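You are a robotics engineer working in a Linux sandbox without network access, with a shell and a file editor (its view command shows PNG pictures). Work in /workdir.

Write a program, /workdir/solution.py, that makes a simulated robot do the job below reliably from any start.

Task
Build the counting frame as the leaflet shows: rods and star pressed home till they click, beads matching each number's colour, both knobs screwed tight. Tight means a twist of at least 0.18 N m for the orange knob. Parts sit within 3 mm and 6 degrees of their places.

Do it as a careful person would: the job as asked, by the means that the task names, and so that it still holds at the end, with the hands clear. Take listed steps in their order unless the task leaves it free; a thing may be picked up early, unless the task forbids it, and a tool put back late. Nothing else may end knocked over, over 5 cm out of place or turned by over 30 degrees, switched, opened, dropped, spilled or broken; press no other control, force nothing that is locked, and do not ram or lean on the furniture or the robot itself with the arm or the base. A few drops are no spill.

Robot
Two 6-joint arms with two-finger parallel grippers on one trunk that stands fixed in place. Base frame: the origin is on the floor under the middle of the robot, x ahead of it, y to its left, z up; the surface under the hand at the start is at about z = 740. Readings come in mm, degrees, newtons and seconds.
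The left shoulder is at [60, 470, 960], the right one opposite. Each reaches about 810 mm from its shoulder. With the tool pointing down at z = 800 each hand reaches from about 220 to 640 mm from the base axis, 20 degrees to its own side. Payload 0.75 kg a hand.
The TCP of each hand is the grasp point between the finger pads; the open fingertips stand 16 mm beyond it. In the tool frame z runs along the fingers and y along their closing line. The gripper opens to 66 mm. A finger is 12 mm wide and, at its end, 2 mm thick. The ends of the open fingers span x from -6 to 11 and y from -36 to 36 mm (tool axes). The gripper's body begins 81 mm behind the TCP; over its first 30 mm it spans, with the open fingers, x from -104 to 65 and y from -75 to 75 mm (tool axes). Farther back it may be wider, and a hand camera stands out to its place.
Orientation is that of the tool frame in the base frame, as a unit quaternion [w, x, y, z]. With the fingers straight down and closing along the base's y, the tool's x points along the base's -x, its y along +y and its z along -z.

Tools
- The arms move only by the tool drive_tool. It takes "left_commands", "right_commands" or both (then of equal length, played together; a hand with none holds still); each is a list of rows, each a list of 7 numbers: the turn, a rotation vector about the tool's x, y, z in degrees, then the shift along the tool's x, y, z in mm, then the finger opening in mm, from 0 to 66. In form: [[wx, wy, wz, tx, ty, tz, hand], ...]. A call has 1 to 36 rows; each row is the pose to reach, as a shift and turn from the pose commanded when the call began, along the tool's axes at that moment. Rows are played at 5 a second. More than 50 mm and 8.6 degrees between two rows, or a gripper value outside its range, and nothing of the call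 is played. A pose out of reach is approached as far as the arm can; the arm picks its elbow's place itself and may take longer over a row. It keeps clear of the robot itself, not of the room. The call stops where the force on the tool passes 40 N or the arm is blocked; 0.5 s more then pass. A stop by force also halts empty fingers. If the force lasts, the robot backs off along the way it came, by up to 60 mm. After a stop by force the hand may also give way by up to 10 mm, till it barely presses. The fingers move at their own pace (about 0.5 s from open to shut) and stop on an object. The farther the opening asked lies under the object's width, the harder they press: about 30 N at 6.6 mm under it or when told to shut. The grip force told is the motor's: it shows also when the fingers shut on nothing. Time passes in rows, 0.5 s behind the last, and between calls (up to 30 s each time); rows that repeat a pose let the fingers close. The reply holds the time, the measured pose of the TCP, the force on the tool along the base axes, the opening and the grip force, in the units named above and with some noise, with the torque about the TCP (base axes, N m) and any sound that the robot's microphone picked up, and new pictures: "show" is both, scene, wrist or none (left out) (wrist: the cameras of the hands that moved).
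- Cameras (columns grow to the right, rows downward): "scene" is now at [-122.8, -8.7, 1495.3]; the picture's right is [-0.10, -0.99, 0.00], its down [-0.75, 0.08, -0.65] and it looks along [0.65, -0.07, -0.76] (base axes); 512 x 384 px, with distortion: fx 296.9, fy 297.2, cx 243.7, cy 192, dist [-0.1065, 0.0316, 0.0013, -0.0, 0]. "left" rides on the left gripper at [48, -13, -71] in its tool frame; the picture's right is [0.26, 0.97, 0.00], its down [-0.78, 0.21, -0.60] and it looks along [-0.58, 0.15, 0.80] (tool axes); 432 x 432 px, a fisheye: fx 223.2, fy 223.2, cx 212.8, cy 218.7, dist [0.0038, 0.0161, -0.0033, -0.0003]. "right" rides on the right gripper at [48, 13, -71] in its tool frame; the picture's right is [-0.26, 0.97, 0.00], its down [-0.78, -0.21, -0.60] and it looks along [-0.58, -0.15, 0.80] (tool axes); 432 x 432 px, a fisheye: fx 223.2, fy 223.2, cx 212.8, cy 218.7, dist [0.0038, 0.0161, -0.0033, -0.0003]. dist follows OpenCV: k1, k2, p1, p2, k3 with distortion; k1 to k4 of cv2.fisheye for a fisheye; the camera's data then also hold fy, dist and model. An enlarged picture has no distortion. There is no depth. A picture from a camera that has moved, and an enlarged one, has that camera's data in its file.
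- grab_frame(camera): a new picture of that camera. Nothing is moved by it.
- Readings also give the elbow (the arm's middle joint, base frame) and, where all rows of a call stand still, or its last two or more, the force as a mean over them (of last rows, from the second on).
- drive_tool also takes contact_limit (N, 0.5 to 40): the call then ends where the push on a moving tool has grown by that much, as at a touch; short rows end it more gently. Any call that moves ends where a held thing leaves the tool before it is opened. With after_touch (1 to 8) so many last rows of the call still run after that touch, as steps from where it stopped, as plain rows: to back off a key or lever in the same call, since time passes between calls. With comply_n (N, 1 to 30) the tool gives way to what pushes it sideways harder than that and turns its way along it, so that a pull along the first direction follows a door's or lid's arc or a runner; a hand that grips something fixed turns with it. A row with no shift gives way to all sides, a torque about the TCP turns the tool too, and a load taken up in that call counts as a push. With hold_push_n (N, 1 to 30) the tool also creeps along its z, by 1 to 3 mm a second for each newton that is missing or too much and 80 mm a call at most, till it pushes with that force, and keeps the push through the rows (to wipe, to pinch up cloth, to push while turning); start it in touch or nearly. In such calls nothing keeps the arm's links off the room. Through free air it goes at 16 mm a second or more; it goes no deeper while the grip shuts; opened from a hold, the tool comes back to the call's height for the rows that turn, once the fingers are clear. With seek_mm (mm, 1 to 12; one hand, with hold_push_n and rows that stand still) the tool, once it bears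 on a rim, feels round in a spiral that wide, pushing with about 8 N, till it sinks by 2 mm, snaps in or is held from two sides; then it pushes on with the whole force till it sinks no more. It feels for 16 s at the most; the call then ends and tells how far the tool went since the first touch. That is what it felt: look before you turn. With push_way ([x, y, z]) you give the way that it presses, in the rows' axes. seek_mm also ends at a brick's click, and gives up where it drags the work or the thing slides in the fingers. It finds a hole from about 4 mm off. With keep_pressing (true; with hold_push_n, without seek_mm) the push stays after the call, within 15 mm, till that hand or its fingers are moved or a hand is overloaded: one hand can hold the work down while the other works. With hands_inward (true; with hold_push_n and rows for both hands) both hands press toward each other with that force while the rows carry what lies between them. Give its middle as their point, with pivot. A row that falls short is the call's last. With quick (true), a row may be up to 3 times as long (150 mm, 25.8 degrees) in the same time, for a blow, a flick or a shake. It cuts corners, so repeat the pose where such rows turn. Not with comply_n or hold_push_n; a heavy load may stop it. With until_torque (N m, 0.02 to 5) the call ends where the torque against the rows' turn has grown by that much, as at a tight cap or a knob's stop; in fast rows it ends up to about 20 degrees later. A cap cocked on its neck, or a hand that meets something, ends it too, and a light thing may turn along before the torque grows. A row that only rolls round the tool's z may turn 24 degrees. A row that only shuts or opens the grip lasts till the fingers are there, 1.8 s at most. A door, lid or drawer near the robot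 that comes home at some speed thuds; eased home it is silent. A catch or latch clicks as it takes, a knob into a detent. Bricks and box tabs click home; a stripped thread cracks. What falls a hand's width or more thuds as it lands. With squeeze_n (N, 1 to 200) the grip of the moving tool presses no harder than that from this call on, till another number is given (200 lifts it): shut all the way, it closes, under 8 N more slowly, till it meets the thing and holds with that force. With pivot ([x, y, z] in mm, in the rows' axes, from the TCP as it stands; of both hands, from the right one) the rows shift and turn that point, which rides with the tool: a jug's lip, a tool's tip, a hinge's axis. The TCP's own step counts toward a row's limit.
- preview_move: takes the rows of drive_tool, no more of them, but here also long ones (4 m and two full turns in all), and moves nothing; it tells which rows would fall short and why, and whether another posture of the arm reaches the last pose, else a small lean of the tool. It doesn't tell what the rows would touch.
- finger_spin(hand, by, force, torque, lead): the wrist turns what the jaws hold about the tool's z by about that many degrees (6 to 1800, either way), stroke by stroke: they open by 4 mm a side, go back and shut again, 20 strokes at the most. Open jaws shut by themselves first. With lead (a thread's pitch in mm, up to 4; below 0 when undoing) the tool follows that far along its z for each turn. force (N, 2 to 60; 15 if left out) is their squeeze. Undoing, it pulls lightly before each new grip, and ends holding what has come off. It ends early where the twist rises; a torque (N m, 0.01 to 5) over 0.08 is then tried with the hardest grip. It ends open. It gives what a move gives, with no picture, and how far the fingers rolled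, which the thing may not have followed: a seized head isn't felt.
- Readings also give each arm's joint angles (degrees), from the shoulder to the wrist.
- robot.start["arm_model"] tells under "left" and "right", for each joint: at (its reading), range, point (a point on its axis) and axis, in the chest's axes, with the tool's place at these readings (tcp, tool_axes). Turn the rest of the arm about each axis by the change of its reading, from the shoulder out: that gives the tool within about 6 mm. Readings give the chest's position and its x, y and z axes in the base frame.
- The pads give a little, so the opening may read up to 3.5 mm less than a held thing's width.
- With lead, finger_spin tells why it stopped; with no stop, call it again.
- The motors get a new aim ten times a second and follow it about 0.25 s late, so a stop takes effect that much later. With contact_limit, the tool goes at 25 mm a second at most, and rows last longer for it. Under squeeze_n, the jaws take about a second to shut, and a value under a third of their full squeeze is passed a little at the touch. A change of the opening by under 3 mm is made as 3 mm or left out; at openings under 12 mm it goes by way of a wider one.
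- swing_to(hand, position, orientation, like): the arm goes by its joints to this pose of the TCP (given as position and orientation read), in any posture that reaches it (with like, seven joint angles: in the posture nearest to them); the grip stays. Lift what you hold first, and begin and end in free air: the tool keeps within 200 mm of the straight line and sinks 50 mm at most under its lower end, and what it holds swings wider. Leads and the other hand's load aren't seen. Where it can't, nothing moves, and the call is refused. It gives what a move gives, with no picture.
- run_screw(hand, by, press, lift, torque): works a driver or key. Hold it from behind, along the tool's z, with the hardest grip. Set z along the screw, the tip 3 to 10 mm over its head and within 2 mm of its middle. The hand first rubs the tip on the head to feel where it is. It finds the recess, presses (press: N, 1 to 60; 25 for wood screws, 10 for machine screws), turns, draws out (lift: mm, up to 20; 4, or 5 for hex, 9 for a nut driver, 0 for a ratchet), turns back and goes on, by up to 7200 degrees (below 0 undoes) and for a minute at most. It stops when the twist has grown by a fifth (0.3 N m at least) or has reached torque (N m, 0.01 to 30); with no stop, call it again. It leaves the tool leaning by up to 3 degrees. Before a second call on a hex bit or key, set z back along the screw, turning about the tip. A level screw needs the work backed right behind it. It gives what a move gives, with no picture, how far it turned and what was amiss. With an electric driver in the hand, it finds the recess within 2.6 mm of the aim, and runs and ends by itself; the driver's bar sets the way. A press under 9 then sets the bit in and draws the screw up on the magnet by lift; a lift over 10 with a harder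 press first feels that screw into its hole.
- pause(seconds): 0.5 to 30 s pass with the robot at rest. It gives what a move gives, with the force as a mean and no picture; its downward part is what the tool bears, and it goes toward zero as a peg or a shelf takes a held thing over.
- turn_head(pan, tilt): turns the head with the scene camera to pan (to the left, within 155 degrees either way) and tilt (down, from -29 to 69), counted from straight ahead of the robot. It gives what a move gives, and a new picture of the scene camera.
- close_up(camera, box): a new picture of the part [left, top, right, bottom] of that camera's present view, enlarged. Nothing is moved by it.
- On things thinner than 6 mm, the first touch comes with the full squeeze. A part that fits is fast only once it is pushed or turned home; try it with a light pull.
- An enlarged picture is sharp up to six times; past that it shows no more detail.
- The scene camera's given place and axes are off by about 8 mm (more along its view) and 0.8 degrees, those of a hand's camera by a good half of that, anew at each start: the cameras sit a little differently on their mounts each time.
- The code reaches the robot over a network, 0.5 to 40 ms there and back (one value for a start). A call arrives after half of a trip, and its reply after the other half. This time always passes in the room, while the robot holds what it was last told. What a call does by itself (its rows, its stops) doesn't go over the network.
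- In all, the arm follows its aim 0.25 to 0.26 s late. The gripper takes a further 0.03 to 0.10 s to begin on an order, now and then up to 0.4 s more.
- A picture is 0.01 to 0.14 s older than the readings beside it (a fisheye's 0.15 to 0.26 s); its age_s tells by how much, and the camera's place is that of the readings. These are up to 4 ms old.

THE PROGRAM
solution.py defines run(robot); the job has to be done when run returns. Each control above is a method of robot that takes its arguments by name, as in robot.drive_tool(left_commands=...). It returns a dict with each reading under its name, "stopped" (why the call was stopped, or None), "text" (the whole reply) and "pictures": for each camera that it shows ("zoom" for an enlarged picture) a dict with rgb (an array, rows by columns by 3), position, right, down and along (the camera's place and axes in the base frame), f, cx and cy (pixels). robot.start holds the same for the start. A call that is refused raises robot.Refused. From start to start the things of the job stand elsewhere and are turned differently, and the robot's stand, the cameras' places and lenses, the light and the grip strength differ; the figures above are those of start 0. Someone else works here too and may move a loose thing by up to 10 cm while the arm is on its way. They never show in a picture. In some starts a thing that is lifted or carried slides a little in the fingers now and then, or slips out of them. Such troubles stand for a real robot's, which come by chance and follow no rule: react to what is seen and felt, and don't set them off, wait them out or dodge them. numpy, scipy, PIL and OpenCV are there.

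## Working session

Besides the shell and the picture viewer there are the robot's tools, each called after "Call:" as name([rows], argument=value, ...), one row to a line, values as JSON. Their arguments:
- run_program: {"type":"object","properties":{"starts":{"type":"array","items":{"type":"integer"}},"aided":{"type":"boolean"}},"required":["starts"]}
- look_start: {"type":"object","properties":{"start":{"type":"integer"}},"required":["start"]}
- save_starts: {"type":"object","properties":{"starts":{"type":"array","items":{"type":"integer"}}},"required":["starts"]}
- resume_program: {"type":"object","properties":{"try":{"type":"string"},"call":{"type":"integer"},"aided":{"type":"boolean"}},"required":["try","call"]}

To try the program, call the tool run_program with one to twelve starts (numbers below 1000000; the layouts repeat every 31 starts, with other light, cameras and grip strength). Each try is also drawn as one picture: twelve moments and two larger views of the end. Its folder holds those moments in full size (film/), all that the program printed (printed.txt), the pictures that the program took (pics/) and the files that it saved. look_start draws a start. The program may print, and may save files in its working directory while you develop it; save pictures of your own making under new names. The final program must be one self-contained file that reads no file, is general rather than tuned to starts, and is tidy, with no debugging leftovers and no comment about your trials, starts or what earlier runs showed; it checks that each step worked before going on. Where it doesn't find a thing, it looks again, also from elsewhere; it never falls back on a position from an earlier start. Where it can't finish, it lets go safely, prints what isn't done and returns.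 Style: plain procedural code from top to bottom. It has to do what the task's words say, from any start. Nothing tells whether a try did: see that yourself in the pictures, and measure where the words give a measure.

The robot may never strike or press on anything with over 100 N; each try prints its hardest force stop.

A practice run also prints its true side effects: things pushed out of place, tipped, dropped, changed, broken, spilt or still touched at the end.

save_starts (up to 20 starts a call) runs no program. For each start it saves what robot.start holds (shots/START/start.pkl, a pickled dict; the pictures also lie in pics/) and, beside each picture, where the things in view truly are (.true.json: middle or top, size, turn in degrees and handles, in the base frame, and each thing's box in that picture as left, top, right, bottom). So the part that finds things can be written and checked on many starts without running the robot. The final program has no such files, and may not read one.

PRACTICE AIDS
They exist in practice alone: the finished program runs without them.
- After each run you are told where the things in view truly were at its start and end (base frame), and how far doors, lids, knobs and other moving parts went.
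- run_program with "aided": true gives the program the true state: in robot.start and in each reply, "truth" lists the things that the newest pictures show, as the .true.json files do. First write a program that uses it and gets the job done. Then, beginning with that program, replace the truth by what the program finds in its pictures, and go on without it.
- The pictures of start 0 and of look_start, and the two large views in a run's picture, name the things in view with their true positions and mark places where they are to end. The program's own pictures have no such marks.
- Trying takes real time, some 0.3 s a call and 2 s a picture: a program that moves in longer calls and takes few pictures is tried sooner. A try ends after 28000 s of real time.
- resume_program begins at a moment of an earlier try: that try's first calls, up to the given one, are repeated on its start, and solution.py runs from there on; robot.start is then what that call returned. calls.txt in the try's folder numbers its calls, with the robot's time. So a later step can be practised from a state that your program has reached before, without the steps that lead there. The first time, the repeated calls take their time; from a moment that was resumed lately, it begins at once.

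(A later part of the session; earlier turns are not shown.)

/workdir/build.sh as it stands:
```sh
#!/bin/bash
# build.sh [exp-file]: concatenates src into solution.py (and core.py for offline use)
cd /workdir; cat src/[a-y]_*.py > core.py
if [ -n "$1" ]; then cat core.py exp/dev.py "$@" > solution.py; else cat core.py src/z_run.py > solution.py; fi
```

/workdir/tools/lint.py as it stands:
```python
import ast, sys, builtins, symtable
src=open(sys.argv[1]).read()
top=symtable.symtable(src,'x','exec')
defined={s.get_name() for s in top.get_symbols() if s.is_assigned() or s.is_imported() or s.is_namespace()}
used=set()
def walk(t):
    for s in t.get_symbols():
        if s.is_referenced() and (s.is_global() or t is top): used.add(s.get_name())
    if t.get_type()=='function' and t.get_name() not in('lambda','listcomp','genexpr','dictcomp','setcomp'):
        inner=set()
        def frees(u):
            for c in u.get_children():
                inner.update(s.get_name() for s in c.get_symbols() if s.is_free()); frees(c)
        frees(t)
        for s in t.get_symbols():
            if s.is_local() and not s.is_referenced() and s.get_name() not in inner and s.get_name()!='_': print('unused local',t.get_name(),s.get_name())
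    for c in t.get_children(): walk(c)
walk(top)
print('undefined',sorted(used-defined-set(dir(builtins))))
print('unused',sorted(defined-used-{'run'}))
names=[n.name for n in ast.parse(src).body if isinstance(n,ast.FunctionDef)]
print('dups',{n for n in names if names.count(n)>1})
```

```bash
cd /workdir; cat src/j_pick.py src/k_place.py
```

```text
# ---------------------------------------------------------------- picking up

# The height on the part at which it is pinched, how far along the fingers that lies, and its width there.
PINCH = {'rod': (48.0, 3.0, 8.0), 'rail': (1.5, 10.0, 28.0), 'knob': (3.5, 10.0, 28.0), 'star': (1.5, 11.0, 44.0),
         **dict.fromkeys(COLOURS, (2.5, 10.0, 30.0))}
SPIN_STEP = {'rail': 180, 'star': 72}
TILTS = (0, 10, 20, 30, 40, 50, -40, -50)
FINGERTIP = np.array([1.0, 0.0, 16.0])
FLIP = frame(np.zeros(3), turn([0, 180, 0]))


def upright(part):
    return part.pose[2, 2] > 0.75


def hold_of(kind, spin, tilt, along=0.0, back=0.0):
    """The tool's pose in the frame of a part that it pinches."""
    height, depth, _ = PINCH[kind]
    axes = tool_axes(spin, tilt)
    return frame([along, 0, height] - (depth + back) * axes[:, 2], axes)


def holds_of(part, tilt):
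    """The ways to pinch a part with this tilt of the tool against its axis, in groups that are alike
    for what follows, each with what it costs."""
    if part.kind == 'rail':
        return [([hold_of('rail', spin, tilt, along, back)], abs(along) / 20 + back / 2)
                for spin in (0, 180) for along in (0, -50, 50) for back in (0, 4.5)]
    if part.kind == 'star':
        return [([shifted(hold_of('star', point + side, tilt), 4.0 * level(point))], 0) for point in range(0, 360, 72) for side in (90, -90)]
    if abs(part.pose[2, 2]) > 0.75:
        return [([hold_of(part.kind, spin, tilt) for spin in range(0, 360, 15)], 0)]
    return [([hold_of(part.kind, bearing(part.pose[2, :2]) + 180 * (tilt > 0), tilt, 0, 12 * (part.kind == 'rod'))], 0)]


def best_pose(job, arm, poses, opening, cloud, rise):
    """The best of these working poses by the room in the joints and round the hand, with its mark."""
    best, boxes = (-np.inf, None), hand_boxes(opening)
    for mark, pose in sorted([(ease(arm, [pose, shifted(pose, UP * rise)]), pose) for pose in poses if pose[2, 2] < -0.5], key=lambda pair: -pair[0]):
        if mark > best[0]:
            room = min(clearance(pose, boxes, cloud), clearance(shifted(pose, UP * 15), boxes, cloud), lowest(pose, boxes) - job.table + 4)
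            best = max(best, (mark + 0.25 * min(room - 8, 0) + 2.5 * min(room - 2, 0), pose), key=lambda pair: pair[0])
    return best


def spun(target, kind):
    """The poses of a part that are as good as the target, given its symmetry."""
    return [target @ frame(np.zeros(3), yaw=spin) for spin in range(0, 360, SPIN_STEP.get(kind, 15))]


def plan_pick(job, arm, part, target, tilts):
    """The best way to take a part such that it can be brought to the target too."""
    cloud, width, best = obstacles(job, part), PINCH[part.kind][2], Record(mark=-np.inf)
    turned = [] if upright(part) or part.kind in ('knob', 'rail') else [part.pose @ FLIP]
    for pose, tilt, gap in itertools.product([part.pose] + turned, tilts, (18.0, 9.0)):
        for group, cost in holds_of(Record(kind=part.kind, pose=pose), tilt):
            cost += min(abs(tilt), 50) / 25 + (18 - gap) / 6
            if 6 - cost > best.mark:
                mark, tool = best_pose(job, arm, [pose @ hold for hold in group], width + gap, cloud, 45)
                if mark + 3 - cost > best.mark:
                    mark += best_pose(job, arm, [goal @ group[0] for goal in spun(target, part.kind)], width + 8, cloud, 35)[0] - cost
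                    if mark > best.mark:
                        best = Record(mark=mark, arm=arm, part=part, pose=pose, tool=tool, opening=width + gap)
    return best


def look_at_part(job, arm, part):
    """The part as the hand's camera finds it at or near its noted place, or None."""
    kind, guesses, window = part.kind, [part.pose], ()
    points = {'rod': [[0, 0, 63], [0, 0, -10 if upright(part) else -63]], 'rail': [[-80, 0, 0], [80, 0, 0]]}.get(kind, [[0, 0, 0]])
    view = look(job, arm, carry(part.pose, points), RADII[kind] + 14)
    if kind in ('rod', 'rail'):
        guesses += [shifted(part.pose, 6 * level(angle)) for angle in range(0, 360, 60)]
    if kind == 'rail':
        spread = [6, 6, 4, 8, 8, 3]
    elif kind == 'rod' and upright(part):
        spread, window = [6, 6, 2.5, 0.7, 0.7, 0.1], (60.0, (-25, 70))
    elif abs(part.pose[2, 2]) > 0.75:
        spread = [6, 6, 2.5, 3, 3, 8 if kind == 'star' else 0.1]
    else:
        spread = [6, 6, 2.5, 6, 6, 12]
        guesses += [stepped(part.pose, np.array([0, 0, 0, 0, 0, angle])) for angle in ((-6, 6) if kind == 'rod' else (-40, -20, 20, 40, 180))]
    fits = [fitted([view], kind, guess, spread, (7, 4, 2.5, 1.5, 1, 1), *window) for guess in guesses]
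    seen = max(fits, key=lambda fit: fit.support - 0.04 * bool(window) * length(step_between(part.pose, fit.pose)[3:]))
    log('look', kind, 'support', seen.support, seen.count, 'step', step_between(part.pose, seen.pose))
    return seen if seen.support > 0.45 and seen.count > 25 else None


def holding(arm):
    return arm.load is not None and abs(arm.width + 1.5 - PINCH[arm.load.kind][2]) < (3.5 if arm.load.kind == 'rod' else 7)


def look_at_load(job, arm):
    """Measures how the part sits in the hand, where it may have slid or swung."""
    load, kind = arm.load, arm.load.kind
    points = [[0, 0, 63], [0, 0, -63]] if kind == 'rod' else [[-125, 0, 0], [75, 0, 0], [-75, 0, 0], [125, 0, 0]] if kind == 'rail' else [[0, 0, 0]]
    view = look(job, arm, carry(arm.tool @ load.grip, points), RADII[kind] + 12)
    view.pose, pinch = inverse(arm.tool) @ view.pose, frame(UP * PINCH[kind][1])
    spread, window = ([1, 1, 1.5, 1, 3, 1], (PINCH[kind][0], (-70, 28))) if kind == 'rod' else ([4, 1.5, 4, 1, 3, 3 if kind in SPIN_STEP else 1], ())
    fits = []
    for swing_angle, slide in itertools.product((0, 5, -5, 10, -10, 18, -18), (0, 6, -6)):
        guess = pinch @ frame(UP * slide, turn([0, swing_angle, 0])) @ inverse(pinch) @ load.grip
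        fits.append((fitted([view], kind, guess, spread, (5, 3, 2, 1.5, 1, 1), *window), 0.005 * abs(swing_angle) + 0.01 * abs(slide)))
        if fits[0][0].support > (0.85 if kind == 'rod' else 0.55):
            break
    seen = max(fits, key=lambda pair: pair[0].support - pair[1])[0]
    log('load', kind, 'support', seen.support, seen.count, len(fits), 'step', step_between(load.grip, seen.pose), 'grip', seen.pose[:3, 3])
    if not holding(arm) or seen.count < 15:
        raise Mishap(f'the {kind} is not seen in the hand')
    load.grip = seen.pose


def pick(job, plan):
    """Takes a part and lifts it. Tells whether it did: a part that lies otherwise than noted needs a new plan."""
    arm, kind = plan.arm, plan.part.kind
    log('PICK', kind, arm.side, plan.mark, plan.opening, joints_for(arm, plan.tool), 'tilt', np.degrees(np.arccos(-plan.tool[2, 2])), plan.pose[:3, 3])
    make_way(job, arm)
    travel(job, arm, shifted(plan.tool, UP * 45), plan.opening)
    seen = look_at_part(job, arm, Record(kind=kind, pose=plan.pose))
    if seen is None:
        raise Mishap(f'the {kind} is not where it was')
    if length(step_between(plan.pose, seen.pose)[3:]) > 15:
        plan.part.pose = seen.pose
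        return False
    pose = seen.pose @ inverse(plan.pose) @ plan.tool
    settle(arm, pose, UP * PINCH[kind][1], 0.7 if kind == 'knob' else 1.8, rise=35.0)
    if kind == 'rod' and not upright(seen):
        line(arm, shifted(arm.tool, -3 * UP), speed=2.0)
    set_grip(arm, SHUT)
    grip = inverse(arm.tool) @ seen.pose
    arm.load = Record(kind=kind, grip=shifted(grip, [0, (inverse(pose) @ seen.pose - grip)[1, 3], 0]))
    log('grip', arm.width, step_between(pose, arm.tool), arm.reply[arm.side + '_grasp_force'])
    if not holding(arm):
        let_go(arm, plan.opening)
        raise Mishap(f'the fingers missed the {kind}')
    job.loose = [other for other in job.loose if other is not plan.part]
    lift(arm, 42.0)
    return True


def put_down(job, arm, place):
    """Sets the held part down at a pose on the table."""
    load = arm.load
    look_at_load(job, arm)
    pose = best_pose(job, arm, [goal @ inverse(load.grip) for goal in spun(place, load.kind)], arm.width + 10, obstacles(job), 35)[1]
    if pose is None:
        raise Mishap(f'the {load.kind} sits askew in the hand')
    travel(job, arm, shifted(pose, UP * 35))
    line(arm, shifted(pose, UP * 10), shifted(pose, -UP), speed=4.0)
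    job.loose.append(Record(kind=load.kind, pose=frame((arm.tool @ load.grip)[:3, 3], (pose @ load.grip)[:3, :3]), support=1.0))
    let_go(arm, PINCH[load.kind][2] + 12)


def resting_places(job, part, arm, standing):
    """Free places on the table from which this arm takes a part easily, upright or on its side."""
    cloud, places = obstacles(job, part), []
    for spot in grid(range(250, 520, 30), range(-330, 331, 30), [job.table]):
        heading = bearing(spot - arm.shoulder)
        place = frame(spot + UP * HEIGHTS[part.kind] / 2, yaw=heading) if standing else lying(spot + UP * RADII[part.kind], heading + 90)
        if 330 < length(spot[:2] - arm.shoulder[:2]) < 550:
            body = placed(place, BALLS[part.kind][::3])
            if np.min(length(body[:, None, :2] - cloud[:, :2]) - cloud[:, 3]) > 32:
                places.append(place)
    return places


def plan_relay(job, part, target):
    """A plan for laying a part elsewhere or another way up, such that it can then be brought to the target."""
    last, first = nearest_arm(job, target[:3, 3]), nearest_arm(job, part.pose[:3, 3])
    best, spot = Record(mark=-np.inf), None
    for standing in (False,) if part.kind == 'rod' else (True, False):
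        places = resting_places(job, part, last if standing else first, standing)
        places.sort(key=lambda place: abs(length(place[:2, 3] - first.shoulder[:2]) - 480))
        if standing:
            places = (place for place in places if best_pose(job, last, [place @ hold for hold in holds_of(Record(kind=part.kind, pose=place), 0)[0][0]],
                                                            PINCH[part.kind][2] + 18, obstacles(job, part), 45)[0] > 2)
        for place in itertools.islice(places, 5):
            plan = plan_pick(job, first, part, place, TILTS if standing else (90, 60, 120, 135))
            if plan.mark > best.mark:
                best, spot = plan, place
        if best.mark > -6:
            break
    return best, spot


def on_edge(pose):
    """The pose of a leaning rail once it is tipped up onto its edge."""
    facing = level(bearing(pose[:3, 2]))
    foot = carry(pose, [0, -RADII['rail'] * np.sign(pose[2, 1]), -6])
    return frame(foot + 6 * facing + RADII['rail'] * UP, np.c_[np.cross(UP, facing), UP, facing])


def lay_flat(job, rail):
    """Pinches a leaning rail by its upper edge, and lets it tip onto its underside in a free place."""
    arm, cloud, edge = nearest_arm(job, rail.pose[:3, 3]), obstacles(job, rail), on_edge(rail.pose)
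    holds = [frame(edge[:3, 3] + along * edge[:3, 0] + 6 * UP, tool_axes(yaw_of(edge) + spin, tilt)) @ frame(-FINGERTIP)
             for along in (0, -40, 40) for spin in (0, 180) for tilt in (0, 20)]
    hold = inverse(edge) @ best_pose(job, arm, holds, 58.0, cloud, 45)[1]
    make_way(job, arm)
    travel(job, arm, shifted(edge @ hold, UP * 45), 58.0)
    seen = look_at_part(job, arm, rail)
    if seen is None:
        raise Mishap('the rail is not where it was')
    settle(arm, on_edge(seen.pose) @ hold, FINGERTIP, 1.8, rise=35.0)
    set_grip(arm, SHUT)
    log('edge grip', arm.width)
    if arm.width > 7:
        job.loose, arm.load = [part for part in job.loose if part is not rail], Record(kind='rail', grip=inverse(hold))
        lift(arm, 42.0)
        places = sorted(resting_places(job, rail, arm, True), key=lambda place: length(place[:2, 3] - arm.tool[:2, 3]))
        tipped = [goal @ frame(9 * UP, turn([45, 0, 0])) @ hold for place in places[:6] for goal in spun(place, 'rail')]
        pose = best_pose(job, arm, tipped, 24.0, cloud, 35)[1]
        log('tipped', None if pose is None else joints_for(arm, pose))
        if pose is None:
            raise Stuck('there is no room to lay the rail flat')
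        travel(job, arm, shifted(pose, UP * 35))
        line(arm, pose, speed=5.0)
    let_go(arm, 24.0, 0.0)
    line(arm, arm.tool @ frame(-25 * UP), speed=5.0)
    lift(arm, 30.0)
    retire(job, arm)
    survey(job)


def fetch(job, kind, target):
    """Takes a part of this kind such that it can be brought to the target, by way of the table if need be. Gives the arm."""
    for _ in range(6):
        parts = [part for part in job.loose if part.kind == kind]
        if not parts:
            raise Mishap(f'no loose {kind} is to be seen')
        if kind == 'rail' and not upright(parts[0]):
            lay_flat(job, parts[0])
            continue
        plans = [plan_pick(job, arm, part, target, (0,) if kind == 'knob' else TILTS)
                 for part in parts for arm in (job.left, job.right) if length(part.pose[:2, 3] - arm.shoulder[:2]) < 780]
        plan = max(plans + [Record(mark=-np.inf)], key=lambda plan: plan.mark)
        relay, spot = plan_relay(job, min(parts, key=lambda part: part.pose[0, 3]), target) if plan.mark < -2 else (plan, None)
        log('plans', kind, plan.mark, relay.mark, None if spot is None else spot[:3, 3])
        if max(plan.mark, relay.mark) < -25:
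            raise Stuck(f'no hand can take the {kind} as it lies')
        if plan.mark > relay.mark - 4:
            if pick(job, plan):
                return plan.arm
        elif pick(job, relay):
            put_down(job, relay.arm, spot)
    raise Mishap(f'the {kind} could not be taken')


# ---------------------------------------------------------------- putting a held part onto the frame
# A seat is the pose that a part has on the finished frame, in the base's frame.

ROD_TOP, RAIL_TOP, STROKE = 108.0, 110.0, 155.0
# The height at which a part's lower end first meets what it goes on or into, how much lower it is tried,
# and how much lower it has to get to be on.
ENTRY = {'rod': (0.0, 10.0, 4.5), 'rail': (STUD_TOP, 8.0, 5.0), 'knob': (STUD_TOP, 2.0, 0.9), 'star': (RAIL_TOP + PEG_HEIGHT, 8.0, 3.5),
         **dict.fromkeys(COLOURS, (ROD_TOP, 12.0, 6.0))}


def first_touch(kind, seat):
    """The pose over its seat at which a part begins to go on."""
    return shifted(seat, UP * (ENTRY[kind][0] + HEIGHTS[kind] / 2 - seat[2, 3]))


def railed(job):
    return any(part.kind == 'rail' for part in job.built)


def frame_shape(job):
    """The digits and holes of the base with the studs and rods that stand free on it."""
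    columns = [('post', post + UP * STUD_TOP, -7 if railed(job) else -50) for post in POSTS]
    columns += [('rod', part.pose[:3, 3], 30) for part in job.built if part.kind == 'rod' and not railed(job)]

    def shape(eye):
        return base_shape(job.empty_holes)(eye) + [(points[points[:, 2] > least] + place, tangents[points[:, 2] > least], edge)
                                                    for kind, place, least in columns for points, tangents, edge in shape_of(kind)(eye - place)]
    return shape


def look_at_frame(job, arm, seat):
    """The base's pose as the hand's camera finds it round a seat."""
    along = np.clip(seat[0, 3], -45, 45)
    view = look(job, arm, carry(job.base, np.vstack([grid([along - 50, along + 50], [-50, 22], [0]), seat[:3, 3]])), 8)
    for shift in [np.zeros(3)] + [distance * level(angle) for distance in (7, 14) for angle in range(0, 360, 45)]:
        base = fit([view], new_part(frame_shape(job), shifted(job.base, shift), [8, 8, 1, 0.2, 0.2, 4]), (5, 4, 3, 2, 1, 1))
        if base.count > max(60, 0.72 * len(gather_edges(view, base, 3.0)[0])):
            log('frame', base.support, base.count, len(gather_edges(view, base, 3.0)[0]), shift, step_between(job.base, base.pose))
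            DEV.frame(view, base)
            if length(carry(base.pose, POSTS) - carry(job.base, POSTS)).max() > 3:
                job.base = frame([*base.pose[:2, 3], job.base[2, 3]], yaw=yaw_of(base.pose))
            return base.pose
    raise Mishap('the base is not where it was')


def approach(job, arm, kind, seat, pose, opening=None):
    """Goes to 35 mm over a pose and gives the base's pose as measured from there. Where the rail
    would hide the digits, that is done from the side first."""
    behind = carry(inverse(job.base) @ pose, arm.mount[:3, 3])[1] - POSTS[0, 1]
    if arm.load and kind == 'rail':
        aside = 50.0 * (behind > 0)
    else:
        aside = -max(behind + 15, 0) * (kind == 'rail' or railed(job))
    travel(job, arm, shifted(pose, UP * 35 + aside * job.base[:3, 1]), opening)
    base = look_at_frame(job, arm, seat)
    if abs(aside) > 15:
        line(arm, shifted(pose, UP * 35))
    return base


def hover(job, arm, seat):
    """Brings the held part over its seat and measures both. Gives the tool's pose at first touch."""
    load = arm.load
    for _ in range(3):
        touches = spun(job.base @ first_touch(load.kind, seat), load.kind)
        mark, pose = best_pose(job, arm, [touch @ inverse(load.grip) for touch in touches], arm.width + 8, obstacles(job), 35)
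        log('hover', mark, None if pose is None else joints_for(arm, pose))
        if mark < -30:
            break
        touch = inverse(job.base) @ pose @ load.grip
        base = approach(job, arm, load.kind, touch, pose)
        look_at_load(job, arm)
        exact = base @ touch @ inverse(load.grip)
        step = step_between(pose, exact)
        if length(step[:3]) < 15 and length(step[3:]) < 7:
            return exact
    raise Mishap(f'the {load.kind} sits askew in the hand')


def lower_end(load):
    return carry(load.grip, -UP * HEIGHTS[load.kind] / 2)


def sunk(arm, pose, point):
    """How far a point of the tool's frame lies under its place at this pose."""
    return (carry(pose, point) - carry(arm.tool, point))[2]


def roll(arm, angle, **options):
    """Turns the last joint alone to this angle. Tells whether that was stopped."""
    start = commanded(arm)
    end = np.append(start[:5], angle)
    stopped = play(arm, [*np.linspace(start, end, int(abs(angle - start[5]) / 23) + 2)[1:], end], **options)
    if stopped:
        arm.command = forward(arm, np.append(start[:5], arm.joints[5]))
    return bool(stopped)


def mate(arm, pose, radius):
    """Lowers the held part past its first touch, and tries this far to each side till it goes on.
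    Gives the tool's pose at first touch as corrected, or None."""
    kind, point = arm.load.kind, lower_end(arm.load)
    _, depth, enough = ENTRY[kind]
    correction = settle(arm, shifted(pose, UP * 5), point, 2.0 if kind in COLOURS else 0.9, POSTS[1, 0] * (kind == 'rail'), 25.0)
    for offset in [np.zeros(3)] * 2 + [radius * level(angle) for angle in np.linspace(0, 360, int(4 * radius), endpoint=False)]:
        miss = come_down(arm, shifted(pose, offset - UP * depth), point, correction, depth + 10)
        log('   mate', offset, miss, 'depth', depth + miss[2], arm.force, arm.width)
        if not holding(arm):
            raise Mishap(f'the {kind} slipped out')
        if sunk(arm, pose, point) > enough:
            return shifted(pose, (offset + correction[:3]) * [1, 1, 0])
        correction += 0.3 * np.clip(miss, -2, 2) * [1, 1, 0, 0, 0, 1]
    return None


def start_thread(arm, pose):
    """Sets the held knob on its stud and turns it back, then forward, with a light push. Tells whether the thread drew it down."""
    point = lower_end(arm.load)
    _, depth, enough = ENTRY['knob']
    correction = settle(arm, shifted(pose, UP * 4), point, 0.8, rise=25.0)
    miss = come_down(arm, shifted(pose, -UP * depth), point, correction, depth + 10)
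    log('   mate knob', miss, 'depth', depth + miss[2], arm.force, arm.width)
    press(arm, shifted(pose, -UP), point, 6, 2)
    for angle in (-STROKE, STROKE):
        log('   thread', carry(arm.tool, point) - carry(pose, point), arm.force)
        roll(arm, angle)
    log('   thread', carry(arm.tool, point) - carry(pose, point), arm.force)
    if holding(arm) and sunk(arm, pose, point) > enough:
        let_go(arm, 40.0, 0.0)
        return True
    roll(arm, -STROKE)
    return False


def press_home(arm, pose, point, forces):
    """Presses with each of these forces till there is a click, or till the hand slips past its pose."""
    for force in forces:
        if arm.clicked or sunk(arm, pose, point) > 3 or press(arm, pose, point, force, 4):
            break
        log('   press', force, carry(pose, point) - carry(arm.tool, point), arm.force, arm.clicked)


def slide_on(job, arm, pose, seat):
    """Takes a part that has gone on down toward its seat and lets it go. Tells whether it went down."""
    kind, point = arm.load.kind, lower_end(arm.load)
    depth = first_touch(kind, seat)[2, 3] - seat[2, 3]
    if kind in COLOURS:
        cloud, boxes = obstacles(job), hand_boxes(40.0)
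        depth = max([deep for deep in range(20, 50, 5) if deep < depth - 2 and clearance(shifted(pose, -UP * deep), boxes, cloud) > 5], default=20)
    line(arm, shifted(pose, -UP * (depth + 3 * (kind == 'rail'))), speed=4.0)
    log('slid', depth, sunk(arm, pose, point), arm.force)
    if sunk(arm, pose, point) < (10 if kind in COLOURS else depth - 8):
        return False
    if kind in ('rod', 'star'):
        press_home(arm, shifted(pose, -UP * depth), point, (9, 15, 20))
    let_go(arm, min(PINCH[kind][2] + 12, OPEN), depth + 25.0 if kind in COLOURS else 45.0)
    return True


def put_on(job, arm, seat):
    """Puts the held part on its seat."""
    arm.clicked, kind = False, arm.load.kind
    if kind == 'knob':
        for offset in [np.zeros(3)] * 2 + [1.2 * level(angle) for angle in range(0, 360, 90)]:
            if start_thread(arm, shifted(hover(job, arm, seat), offset)):
                return
            lift(arm, 35.0, 6.0)
    else:
        for radius in (1.1, 1.1, 2.1, 3.0):
            pose = mate(arm, hover(job, arm, seat), radius)
            if pose is not None and slide_on(job, arm, pose, seat):
                return
            lift(arm, 35.0, 6.0)
    raise Mishap(f'the {kind} does not go on')
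```

```bash
cd /workdir; cat src/l_fasten.py src/m_job.py src/z_run.py exp/dev.py exp/full.py exp/top.py; cat tools/sum.sh tools/dv.py
```

```text
# ---------------------------------------------------------------- making fast and checking

TIGHT = 0.18


def go_over(job, arm, kind, seat, height, opening):
    """Hovers over the place at this height on a seat, as upright as may be. Gives the pose with
    the fingertips on that place, and the base's pose as measured."""
    make_way(job, arm)
    place, cloud, plans = carry(job.base @ seat, UP * height), obstacles(job), []
    for tilt in (0, 10, 20, 30, 40):
        mark, pose = best_pose(job, arm, [frame(place - axes @ FINGERTIP, axes) for axes in pinches(arm, place, tilt)], 4.0, cloud, 35)
        plans.append((mark - tilt / 10, pose))
    pose = max(plans, key=lambda plan: plan[0])[1]
    return pose, approach(job, arm, kind, seat, pose, opening)


def off_seat(seen, base, seat):
    """The step from its seat to where a part is seen, with the turn taken as the least that its symmetry allows."""
    return min((step_between(pose, seen.pose) for pose in spun(base @ seat, seen.kind)), key=lambda step: length(step[3:]))


def press_on_top(job, kind, seat):
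    """Presses a rod or the star home with the shut fingertips. Tells whether it clicked."""
    arm = nearest_arm(job, (job.base @ seat)[:3, 3])
    pose, base = go_over(job, arm, kind, seat, HEIGHTS[kind] / 2 + 1.5, 30.0)
    top = carry(pose, FINGERTIP)
    seen = look_at_part(job, arm, Record(kind=kind, pose=base @ shifted(seat, 1.5 * UP)))
    if seen is None:
        return False
    if kind == 'star' and (abs(off_seat(seen, base, seat)[5]) > 4 or length(off_seat(seen, base, seat)[:3]) > 6):
        job.loose.append(seen)
        return False
    aside, home = ((carry(place, UP * HEIGHTS[kind] / 2) - top) * [1, 1, 0] for place in (seen.pose, base @ seat))
    log('on top', arm.side, aside, home, np.degrees(np.arccos(-pose[2, 2])))
    set_grip(arm, 2.0)
    correction = settle(arm, shifted(pose, aside + UP * 5), FINGERTIP, 1.0, rise=25.0)
    come_down(arm, shifted(pose, aside - UP * 5), FINGERTIP, correction, 14.0)
    arm.clicked = False
    press_home(arm, shifted(pose, home - 2 * UP), FINGERTIP, (10, 17, 23, 28, 33, 38))
    let_go(arm, 2.0, 30.0)
    if not arm.clicked:
        raise Mishap(f'the {kind} did not click')
    return True


def twist_felt(arm, steps):
    """The mean twist against the last joint while that turns on by small steps."""
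    twists = []
    for _ in range(steps):
        roll(arm, commanded(arm)[5] + 4.0)
        twists.append(-np.dot(arm.reply[arm.side + '_moment'], arm.tool[:3, 2]))
    log('twists', np.array(twists))
    return np.mean(twists[1:])


def grip_knob(job, arm, knob, angle):
    """Looks at the knob on its stud and grips it in line with the tool, with the last joint at this angle.
    Gives the knob as seen."""
    roll(arm, angle)
    seen = look_at_part(job, arm, knob)
    if seen is None:
        raise Mishap('the knob is not where it was')
    height, depth, _ = PINCH['knob']
    pose = frame(seen.pose[:3, 3] + UP * (height + depth), tool_axes(yaw_of(arm.tool) + 180))
    miss = carry(pose, UP * depth) - carry(arm.tool, UP * depth)
    if length(miss[:2]) > 1.2 or abs(miss[2]) > 2.5:
        settle(arm, pose, UP * depth, 0.9, rise=max(-miss[2], 8.0))
    set_grip(arm, SHUT)
    log('knob grip', arm.width, miss, carry(pose, UP * depth) - carry(arm.tool, UP * depth))
    if not 22 < arm.width < 31:
        let_go(arm, 40.0)
        raise Mishap('the fingers missed the knob')
    return seen


def screw_tight(job, seat):
    """Turns the knob on its stud, stroke by stroke, till it is down and tight. Tells whether it was on its thread."""
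    knob = Record(kind='knob', pose=job.base @ shifted(seat, 5 * UP))
    arm = nearest_arm(job, knob.pose[:3, 3])
    if length(arm.tool[:3, 3] - knob.pose[:3, 3]) > 30:
        base = go_over(job, arm, 'knob', seat, 17.0, 40.0)[1]
        knob = look_at_part(job, arm, Record(kind='knob', pose=base @ shifted(seat, 3 * UP)))
        if knob is None:
            return False
        step = off_seat(knob, base, seat)
        log('knob off', step)
        if length(step[:2]) > 3.5 or step[2] > 7.2:
            job.loose.append(knob)
            return False
    met, twists = False, []
    for _ in range(12):
        if met:
            roll(arm, -60.0)
            friction = twist_felt(arm, 4)
        knob = grip_knob(job, arm, knob, commanded(arm)[5] if met else -STROKE)
        height = knob.pose[2, 3] - (job.base @ seat)[2, 3]
        log('knob height', height, met)
        if met:
            twists.append(twist_felt(arm, 7) - friction)
            log('TWIST', twists[-1], friction)
            if height < 2.5 and (twists[-1] > TIGHT * 1.1 or np.sum(np.array(twists) > 0.1) == 3):
                let_go(arm, 40.0)
                if max(twists) < TIGHT:
                    print(f'A knob turns no further with this grip, at a twist of about {max(twists):.2f} N m.')
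                return True
        if height > 7.2 or len(twists) > 3:
            break
        met = roll(arm, STROKE, until_torque=0.1) or height < 0.3
        let_go(arm, 40.0, 0.0)
    let_go(arm, 40.0)
    raise Mishap('a knob does not screw down')


def bead_seated(job, arm, kind, seat):
    place = (job.base @ seat)[:3, 3]
    if length(arm.tool[:2, 3] - place[:2]) > 60:
        base = go_over(job, arm, kind, seat, STUD_TOP - seat[2, 3], 40.0)[1]
    else:
        base = look_at_frame(job, arm, seat)
    seen = fitted([look(job, arm, place, 26)], kind, base @ seat, [1, 1, 0.7, 1, 1, 0.1], (2.5, 1.5, 1))
    log('seated', kind, seen.support, seen.count, step_between(base @ seat, seen.pose))
    return seen.support > 0.35


def rail_seated(job, arm, seat):
    """Whether the rail lies on the posts. One that hangs on the studs counts as loose again."""
    base = go_over(job, arm, 'rail', seat, 15.0, 40.0)[1]
    seen = look_at_part(job, arm, Record(kind='rail', pose=base @ seat)) or look_at_part(job, arm, Record(kind='rail', pose=base @ first_touch('rail', seat)))
    if seen is None:
        return False
    step = off_seat(seen, base, seat)
    log('rail off', step)
    if length(step[:3]) + POSTS[1, 0] * np.radians(length(np.cross(step[3:], base[:3, 0]))) < 3.5:
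        return True
    job.loose.append(seen)
    return False


def made_fast(job, arm, kind, seat):
    """Does what is left to do for a part on its seat. Tells whether it is there and finished."""
    if kind in ('rod', 'star'):
        return arm.clicked or press_on_top(job, kind, seat)
    if kind == 'knob':
        return screw_tight(job, seat)
    return rail_seated(job, arm, seat) if kind == 'rail' else bead_seated(job, arm, kind, seat)


# ---------------------------------------------------------------- the job

STEPS = [(f'rod {number + 1}', 'rod', frame(hole + UP * (ROD_TOP - 63))) for number, hole in enumerate(HOLES)]
STEPS += [(f'{colour} bead {layer + 1}', colour, frame(hole + UP * (9 + 18 * layer)))
          for number, (colour, hole) in enumerate(zip(COLOURS, HOLES)) for layer in range(number + 1)]
STEPS += [('the top rail', 'rail', frame(POSTS.mean(0) + UP * (RAIL_TOP - 6)))]
STEPS += [(f'knob {number + 1}', 'knob', frame(post + UP * (RAIL_TOP + 11))) for number, post in enumerate(POSTS)]
STEPS += [('the star', 'star', frame(POSTS.mean(0) + UP * (RAIL_TOP + 6.5), yaw=90))]


def carrier(job):
    return next((arm for arm in (job.left, job.right) if arm.load), None)


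def take_stock(job, kind):
    """Backs the hands off, and finds the base and the loose parts anew."""
    for arm in (job.left, job.right):
        if arm.tool[2, 3] < job.table + 250:
            if holding(arm):
                lift(arm, 40.0)
            else:
                let_go(arm, min(max(arm.width + 10, 24.0), OPEN), 40.0)
        elif not holding(arm):
            arm.load = None
    find_base(job)
    survey(job)
    if astray(job.placements[-1]) > 45:
        bring_base(job)
    if not carrier(job) and not any(part.kind == kind for part in job.loose):
        search(job, kind)


def install(job, kind, seat):
    """Fetches a part, puts it on its seat and makes it fast. After a mishap it looks round and takes the work up again."""
    arm, shaken = None, False
    for _ in range(12):
        try:
            if shaken:
                take_stock(job, kind)
            if carrier(job) or (arm is None and any(part.kind == kind for part in job.loose)):
                arm = carrier(job) or fetch(job, kind, job.base @ first_touch(kind, seat))
                put_on(job, arm, seat)
            elif arm is None:
                arm = nearest_arm(job, (job.base @ seat)[:3, 3])
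                arm.clicked = False
            loose = len(job.loose)
            if made_fast(job, arm, kind, seat):
                return
            arm, shaken = None, len(job.loose) == loose
            log('NOT THERE', kind)
        except Mishap as mishap:
            log('MISHAP', mishap)
            shaken = True
    raise Stuck(f'the {kind} could not be put in place')


def build(job):
    learn_errors(job)
    survey(job)
    set_up_base(job)
    survey(job)
    assemble(job)


def assemble(job):
    for name, kind, seat in STEPS[len(job.built):]:
        checkpoint(job, name.replace(' ', '_'))
        install(job, kind, seat)
        job.built.append(Record(kind=kind, pose=seat))
        job.empty_holes = job.empty_holes[1:]


def clear_hands(job):
    """Sets down what a hand still holds, and takes both hands away."""
    for arm in (job.left, job.right):
        if holding(arm):
            places = resting_places(job, arm.load, arm, True)
            put_down(job, arm, min(places, key=lambda place: length(place[:2, 3] - arm.tool[:2, 3])))
        retire(job, arm)


def run(robot):
    job = new_job(robot)
    for action in (build, clear_hands):
        try:
            action(job)
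        except (Stuck, Mishap, robot.Refused) as trouble:
            print(f'Stopped: {trouble}.')
    missing = [name for name, _, _ in STEPS[len(job.built):]]
    print('Not done: ' + ', '.join(missing) + '.' if missing else 'The counting frame is built.')


import pickle, time, os, traceback
np.set_printoptions(precision=2, suppress=True, linewidth=200)
LOG = open('log.txt', 'w')
DEV = Record(calls=0, clock=0, views=0)
def log(*a): print(f'[{DEV.calls} {DEV.clock:.0f}s]', *[round(x, 2) if isinstance(x, float) else x for x in a], file=LOG, flush=True)
class Spy:
    def __init__(self, robot): self.robot, self.start, self.Refused = robot, robot.start, robot.Refused
    def __getattr__(self, name):
        def call(**kw):
            r = getattr(self.robot, name)(**kw); DEV.calls += 1; DEV.clock = r.get('clock', DEV.clock); DEV.last = r
            extra = [l for l in r['text'].split('\n') if l and not l.startswith(('left_', 'right_', 'chest', 'head', 'clock', 'left j', 'right j', 'picture'))]
            if extra and name != 'close_up': log('  *', name, ' | '.join(extra)[:400])
            return r
        return call
def checkpoint(job, name):
    for p in job.loose + job.built + [a.load for a in (job.left, job.right) if a.load]: p.shape = None
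    rb = job.robot; job.robot = job.left.robot = job.right.robot = None
    pickle.dump((job, DEV.calls), open(f'ck_{name}.pkl', 'wb')); job.robot = job.left.robot = job.right.robot = rb; log('CHECKPOINT', name)
def restore(robot, path):
    job, DEV.calls = pickle.load(open(path, 'rb')); job.robot = job.left.robot = job.right.robot = robot; job.left.clicked = job.right.clicked = job.left.still = job.right.still = False; return job
_look = look
def look(job, camera, points, margin=0.0):
    v = _look(job, camera, points, margin); DEV.views += 1; v.number = DEV.calls; v.pose0 = v.pose
    os.makedirs('v', exist_ok=True)
    pickle.dump(dict(png=cv2.imencode('.png', np.clip(v.image, 0, 255).astype(np.uint8))[1], side=camera.side, focal=v.focal, centre=v.centre, pose=v.pose, joints=v.joints,
                     tool=getattr(camera, 'tool', None), base=job.base), open(f'v/{DEV.calls}.pkl', 'wb'))
    return v
_fitted = fitted
def fitted(views, kind, pose, spread, *a, **k):
    p = _fitted(views, kind, pose, spread, *a, **k)
    if len(views) == 1 and hasattr(views[0], 'number') and (views[0].camera.side != 'scene' or p.support > .6):
        with open('fits.pkl', 'ab') as f: pickle.dump((views[0].number, kind, pose, views[0].pose0 @ inverse(views[0].pose) @ p.pose, p.support), f)
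    return p
def _frame(view, base):
    with open('frames.pkl', 'ab') as f:
        pickle.dump((view.number, base.pose, base.shape(carry(inverse(base.pose), view.pose[:3, 3]))), f)
DEV.frame = _frame
def final_pictures(job):
    look(job, job.scene, carry(job.base, grid([-150, 150], [-65, 65], [0, 135])))
def final_check(job):
    name, kind, seat = STEPS[-1]
    arm = nearest_arm(job, job.base[:3, 3])
    base = go_over(job, arm, kind, seat, 8.0, 40.0)[1]
    seen = look_at_part(job, arm, Record(kind=kind, pose=base @ seat))
    log('FINAL star off', None if seen is None else off_seat(seen, base, seat))
    retire(job, arm)
def run(robot):
    robot = Spy(robot); job = new_job(robot)
    try: build(job); log('ALL DONE'); final_check(job)
    except Exception: log('FAILED', traceback.format_exc())
    try: clear_hands(job); final_pictures(job)
    except Exception: log('FAILED', traceback.format_exc())
def assemble(job):
    for name, kind, seat in STEPS[14 + len(job.built):]:
        checkpoint(job, name.replace(' ', '_'))
        install(job, kind, seat)
        job.built.append(Record(kind=kind, pose=seat))
#!/bin/bash
for d in /workdir/runs/$1_*; do echo "== $(basename $d) $(grep -m1 -oE '^\[[0-9 s]+\] grip [0-9. ]+$' $d/log.txt)"; grep -E "MISHAP|FAILED|ALL DONE|TWIST|NOT THERE|Stuck|Error|FINAL|  \* " $d/log.txt | grep -vE "heard: snap$|torque grew" | cut -c1-${2:-170} | head -${3:-14}; done
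import sys; sys.path.insert(0,'/workdir')
import pickle, cv2, numpy as np
from core import *
np.set_printoptions(precision=2,suppress=True,linewidth=200)
def montage(ims,cols,out='view/a.png',sc=1.0,tags=None):
    H=max(i.shape[0] for i in ims); W=max(i.shape[1] for i in ims); t=[]
    for k,i in enumerate(ims):
        c=np.zeros((H,W,3),np.uint8); c[:i.shape[0],:i.shape[1]]=np.clip(i,0,255)
        if sc!=1: c=cv2.resize(c,None,fx=sc,fy=sc,interpolation=cv2.INTER_CUBIC if sc>1 else cv2.INTER_AREA)
        if tags: cv2.putText(c,str(tags[k]),(3,12),0,0.45,(0,0,0),3); cv2.putText(c,str(tags[k]),(3,12),0,0.45,(255,255,0),1)
        t.append(c)
    while len(t)%cols: t.append(np.zeros_like(t[0]))
    cv2.imwrite(out,np.vstack([np.hstack(t[i:i+cols]) for i in range(0,len(t),cols)])[:,:,::-1])
S14=(3,7,8,10,12,14,16,17)
def d14(s): return pickle.load(open(f'runs/014_start{s}/d.pkl','rb'))
def overlay(view,parts,sc=1):
    im=np.clip(view.image,0,255).astype(np.uint8)
    if sc!=1: im=cv2.resize(im,None,fx=sc,fy=sc,interpolation=cv2.INTER_CUBIC)
    for part in parts:
        if part is None: continue
        for P,T,k in part.shape(carry(inverse(part.pose),view.pose[:3,3])):
            if not len(P): continue
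            P=carry(part.pose,P); n,d,f,sh,px=find_edges(view,P,T@part.pose[:3,:3].T,k,1.0)
            for uv,g in zip((project(view,P)+.5)*sc-.5,f&(abs(d)<2.5*np.hypot(.12,.4*px))):
                if abs(uv).max()<3000: cv2.circle(im,tuple(np.round(uv*16).astype(int)),12,(0,255,255) if g else (255,0,255),-1,cv2.LINE_AA,4)
    return im
def job14(s):
    D=d14(s); job=Record(table=740.,empty_holes=[0,1,2,3],scene=Record(side='scene',balance=None,error=np.zeros(6),given=picture_pose(D['scene']),lens=D['scene']))
    for h in('left','right'): setattr(job,h,Record(side=h,balance=None,error=np.zeros(21),**D[h]))
    V=D['views']; V=[V[1],V[0]]+V[2:]
    views=[new_view(getattr(job,v['tag'] if v['tag'] in('left','right') else 'scene'),v['raw'],v['focal'],v['centre'],v['pose'],v['joints']) for v in V]
    T=D['truth'][0]+(D['truth'][1] or [])
    return job,views,T
def labels(view):
    im=np.clip(view.image*0.4,0,255).astype(np.uint8)
    for k,c in dict(purple=(200,0,255),blue=(0,80,255),red=(255,0,0),green=(0,255,0),orange=(255,140,0),yellow=(255,255,0)).items(): im[painted(view.image,k)]=c
    return im
def lv(run,n):
    d=pickle.load(open(f'runs/{run}/v/{n}.pkl','rb')); d['image']=cv2.imdecode(d.pop('png'),1).astype(np.float32); return Record(number=n,**d)
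def lvs(run):
    import os
    return sorted(int(f[:-4]) for f in os.listdir(f'runs/{run}/v'))
def ck(run,name): return pickle.load(open(f'runs/{run}/ck_{name}.pkl','rb'))[0]
def fits(run,name='fits'):
    out=[]
    try:
        with open(f'runs/{run}/{name}.pkl','rb') as f:
            while True: out.append(pickle.load(f))
    except (EOFError,FileNotFoundError): pass
    return out
def show(run,ns,cols=4,sc=.8):
    F=fits(run); ims=[]
    for n in ns:
        v=lv(run,n); G=sorted([f for f in F if f[0]==n],key=lambda f:-f[4]); G=list({g[1]:g for g in G[::-1]}.values()) if v.side!='scene' else G; ims.append(overlay(v,[new_part(shape_of(k),P,[1]*6) for m,k,_,P,s in G]+[new_part(lambda e,S=S:S,P,[1]*6) for m,P,S in fits(run,'frames') if m==n]))
    montage(ims,cols,sc=sc,tags=ns)
if __name__=='__main__':
    import sys; run=sys.argv[1]; a=sys.argv[2:]
    ns=[int(x) for x in a] if a and a[0].isdigit() else [n for n in lvs(run) if lv(run,n).side!='scene' and n>50][-int(a[0][1:]) if a else -12:]
    show(run,ns,min(4 if len(ns)<13 else 6,len(ns)),1.0 if len(ns)<4 else .7 if len(ns)<13 else .5); print(ns)
```

```bash
cd /workdir; ./build.sh exp/top.py exp/full.py; python3 tools/lint.py solution.py | tail -3
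```

```text
undefined []
unused ['_', 'balls_of', 'restore', 'star_point', 'stroke_outline', 'time']
dups {'assemble', 'look', 'fitted'}
```

Call:
run_program(starts=[3,16,8,14])

```text
start 3: the program ran to its end; ended at 1149 s after 721 calls; force stops 10, the hardest at 66 N; side effects: none; picture: runs/035_start3/film.png
truly, at the start (base frame, mm): counting frame base middle [517.0, -68.0, 813.0], turned 145.0 degrees; purple bead middle [580.0, 236.0, 754.0], turned 95.0 degrees; blue bead middle [461.0, 293.0, 754.0], turned -90.0 degrees; blue bead middle [659.0, 260.0, 754.0], turned -90.0 degrees; red bead middle [508.0, 254.0, 754.0], turned 74.0 degrees; red bead middle [659.0, 194.0, 754.0], turned -90.0 degrees; red bead middle [527.0, 326.0, 754.0], turned -90.0 degrees; green bead middle [461.0, 227.0, 754.0], turned -90.0 degrees; green bead middle [659.0, 326.0, 754.0], turned -90.0 degrees; green bead middle [527.0, 194.0, 754.0], turned -90.0 degrees; green bead middle [593.0, 293.0, 754.0], turned -90.0 degrees; top rail middle [560.0, -330.0, 763.0], turned 0.0 degrees; bead rod middle [485.0, -478.0, 812.0], turned -90.0 degrees; bead rod middle [535.0, -478.0, 812.0], turned -90.0 degrees; bead rod middle [585.0, -478.0, 812.0], turned -90.0 degrees; bead rod middle [635.0, -478.0, 812.0], turned -90.0 degrees
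truly, at the end (base frame, mm): counting frame base middle [264.0, 12.0, 813.0], turned 99.0 degrees; purple bead middle [580.0, 236.0, 754.0], turned 95.0 degrees; blue bead middle [461.0, 293.0, 754.0], turned -90.0 degrees; blue bead middle [659.0, 260.0, 754.0], turned -90.0 degrees; red bead middle [508.0, 254.0, 754.0], turned 74.0 degrees; red bead middle [659.0, 194.0, 754.0], turned -90.0 degrees; red bead middle [527.0, 326.0, 754.0], turned -90.0 degrees; green bead middle [461.0, 227.0, 754.0], turned -90.0 degrees; green bead middle [659.0, 326.0, 754.0], turned -90.0 degrees; green bead middle [527.0, 194.0, 754.0], turned -90.0 degrees; green bead middle [593.0, 293.0, 754.0], turned -90.0 degrees; top rail middle [246.0, 10.0, 878.0], turned 99.0 degrees; bead rod middle [485.0, -478.0, 812.0], turned -90.0 degrees; bead rod middle [535.0, -478.0, 812.0], turned -90.0 degrees; bead rod middle [585.0, -478.0, 812.0], turned -90.0 degrees; bead rod middle [635.0, -478.0, 812.0], turned -90.0 degrees
solution.py:1426: RuntimeWarning: invalid value encountered in arccos
  log('PICK', kind, arm.side, plan.mark, plan.opening, joints_for(arm, plan.tool), 'tilt', np.degrees(np.arccos(-plan.tool[2, 2])), plan.pose[:3, 3])

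start 16: the program ran to its end; ended at 1365 s after 828 calls; force stops 16, the hardest at 63 N; side effects: none; picture: runs/035_start16/film.png
truly, at the start (base frame, mm): counting frame base middle [527.0, -33.0, 813.0], turned 50.0 degrees; purple bead middle [574.0, 273.0, 754.0], turned -89.0 degrees; blue bead middle [441.0, 337.0, 754.0], turned -89.0 degrees; blue bead middle [639.0, 308.0, 754.0], turned -89.0 degrees; red bead middle [507.0, 305.0, 754.0], turned -89.0 degrees; red bead middle [641.0, 242.0, 754.0], turned -89.0 degrees; red bead middle [506.0, 371.0, 754.0], turned -89.0 degrees; green bead middle [442.0, 271.0, 754.0], turned -89.0 degrees; green bead middle [638.0, 374.0, 754.0], turned -89.0 degrees; green bead middle [509.0, 239.0, 754.0], turned -89.0 degrees; green bead middle [576.0, 362.0, 754.0], turned 78.0 degrees; top rail middle [533.0, -212.0, 757.0], turned -179.0 degrees; bead rod middle [485.0, -428.0, 812.0], turned -90.0 degrees; bead rod middle [535.0, -428.0, 812.0], turned -90.0 degrees; bead rod middle [585.0, -428.0, 812.0], turned -90.0 degrees; bead rod middle [635.0, -428.0, 812.0], turned -90.0 degrees
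truly, at the end (base frame, mm): counting frame base middle [278.0, 4.0, 813.0], turned 94.0 degrees; purple bead middle [574.0, 273.0, 754.0], turned -89.0 degrees; blue bead middle [441.0, 337.0, 754.0], turned -89.0 degrees; blue bead middle [639.0, 308.0, 754.0], turned -89.0 degrees; red bead middle [507.0, 305.0, 754.0], turned -89.0 degrees; red bead middle [641.0, 242.0, 754.0], turned -89.0 degrees; red bead middle [506.0, 371.0, 754.0], turned -89.0 degrees; green bead middle [442.0, 271.0, 754.0], turned -89.0 degrees; green bead middle [638.0, 374.0, 754.0], turned -89.0 degrees; green bead middle [509.0, 239.0, 754.0], turned -89.0 degrees; green bead middle [576.0, 362.0, 754.0], turned 78.0 degrees; top rail middle [260.0, 3.0, 878.0], turned -86.0 degrees; bead rod middle [485.0, -428.0, 812.0], turned -90.0 degrees; bead rod middle [535.0, -428.0, 812.0], turned -90.0 degrees; bead rod middle [585.0, -428.0, 812.0], turned -90.0 degrees; bead rod middle [635.0, -428.0, 812.0], turned -90.0 degrees

start 8: the program ran to its end; ended at 697 s after 440 calls; force stops 0; side effects: none; picture: runs/035_start8/film.png
truly, at the start (base frame, mm): counting frame base middle [553.0, 83.0, 813.0], turned -65.0 degrees; purple bead middle [593.0, 377.0, 754.0], turned -90.0 degrees; blue bead middle [461.0, 443.0, 754.0], turned -90.0 degrees; blue bead middle [659.0, 410.0, 754.0], turned -90.0 degrees; red bead middle [527.0, 410.0, 754.0], turned -90.0 degrees; red bead middle [659.0, 344.0, 754.0], turned -90.0 degrees; red bead middle [527.0, 476.0, 754.0], turned -90.0 degrees; green bead middle [461.0, 377.0, 754.0], turned -90.0 degrees; green bead middle [659.0, 476.0, 754.0], turned -90.0 degrees; green bead middle [527.0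, 344.0, 754.0], turned -90.0 degrees; green bead middle [593.0, 443.0, 754.0], turned -90.0 degrees; top rail middle [559.0, -411.0, 752.0], turned 179.0 degrees; bead rod middle [485.0, -328.0, 812.0], turned -90.0 degrees; bead rod middle [535.0, -328.0, 812.0], turned -90.0 degrees; bead rod middle [585.0, -328.0, 812.0], turned -90.0 degrees; bead rod middle [635.0, -328.0, 812.0], turned -90.0 degrees
truly, at the end (base frame, mm): counting frame base middle [290.0, -3.0, 813.0], turned -94.0 degrees; purple bead middle [593.0, 377.0, 754.0], turned -90.0 degrees; blue bead middle [461.0, 443.0, 754.0], turned -90.0 degrees; blue bead middle [659.0, 410.0, 754.0], turned -90.0 degrees; red bead middle [527.0, 410.0, 754.0], turned -90.0 degrees; red bead middle [659.0, 344.0, 754.0], turned -90.0 degrees; red bead middle [527.0, 476.0, 754.0], turned -90.0 degrees; green bead middle [461.0, 377.0, 754.0], turned -90.0 degrees; green bead middle [659.0, 476.0, 754.0], turned -90.0 degrees; green bead middle [527.0, 344.0, 754.0], turned -90.0 degrees; green bead middle [593.0, 443.0, 754.0], turned -90.0 degrees; top rail middle [309.0, -5.0, 878.0], turned -94.0 degrees; bead rod middle [485.0, -328.0, 812.0], turned -90.0 degrees; bead rod middle [535.0, -328.0, 812.0], turned -90.0 degrees; bead rod middle [590.0, -328.0, 812.0], turned -90.0 degrees; bead rod middle [635.0, -328.0, 812.0], turned -90.0 degrees

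start 14: the program ran to its end; ended at 644 s after 409 calls; force stops 0; side effects: none; picture: runs/035_start14/film.png
truly, at the start (base frame, mm): counting frame base middle [536.0, 103.0, 813.0], turned -126.0 degrees; purple bead middle [591.0, 398.0, 754.0], turned 10.0 degrees; blue bead middle [461.0, 443.0, 754.0], turned -90.0 degrees; blue bead middle [659.0, 410.0, 754.0], turned -90.0 degrees; red bead middle [507.0, 407.0, 754.0], turned -15.0 degrees; red bead middle [659.0, 344.0, 754.0], turned -90.0 degrees; red bead middle [527.0, 476.0, 754.0], turned -90.0 degrees; green bead middle [461.0, 377.0, 754.0], turned -90.0 degrees; green bead middle [659.0, 476.0, 754.0], turned -90.0 degrees; green bead middle [527.0, 344.0, 754.0], turned -90.0 degrees; green bead middle [583.0, 462.0, 754.0], turned 76.0 degrees; top rail middle [503.0, -116.0, 764.0], turned -117.0 degrees; bead rod middle [480.0, -328.0, 812.0], turned -90.0 degrees; bead rod middle [530.0, -328.0, 812.0], turned -90.0 degrees; bead rod middle [580.0, -328.0, 812.0], turned -90.0 degrees; bead rod middle [629.0, -328.0, 812.0], turned -90.0 degrees
truly, at the end (base frame, mm): counting frame base middle [280.0, -4.0, 813.0], turned -95.0 degrees; purple bead middle [591.0, 398.0, 754.0], turned 10.0 degrees; blue bead middle [461.0, 443.0, 754.0], turned -90.0 degrees; blue bead middle [659.0, 410.0, 754.0], turned -90.0 degrees; red bead middle [507.0, 407.0, 754.0], turned -15.0 degrees; red bead middle [659.0, 344.0, 754.0], turned -90.0 degrees; red bead middle [527.0, 476.0, 754.0], turned -90.0 degrees; green bead middle [461.0, 377.0, 754.0], turned -90.0 degrees; green bead middle [659.0, 476.0, 754.0], turned -90.0 degrees; green bead middle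 [527.0, 344.0, 754.0], turned -90.0 degrees; green bead middle [583.0, 462.0, 754.0], turned 76.0 degrees; top rail middle [297.0, -6.0, 878.0], turned -95.0 degrees; bead rod middle [480.0, -328.0, 812.0], turned -90.0 degrees; bead rod middle [530.0, -328.0, 812.0], turned -90.0 degrees; bead rod middle [579.0, -328.0, 812.0], turned -90.0 degrees; bead rod middle [629.0, -328.0, 812.0], turned -90.0 degrees
```

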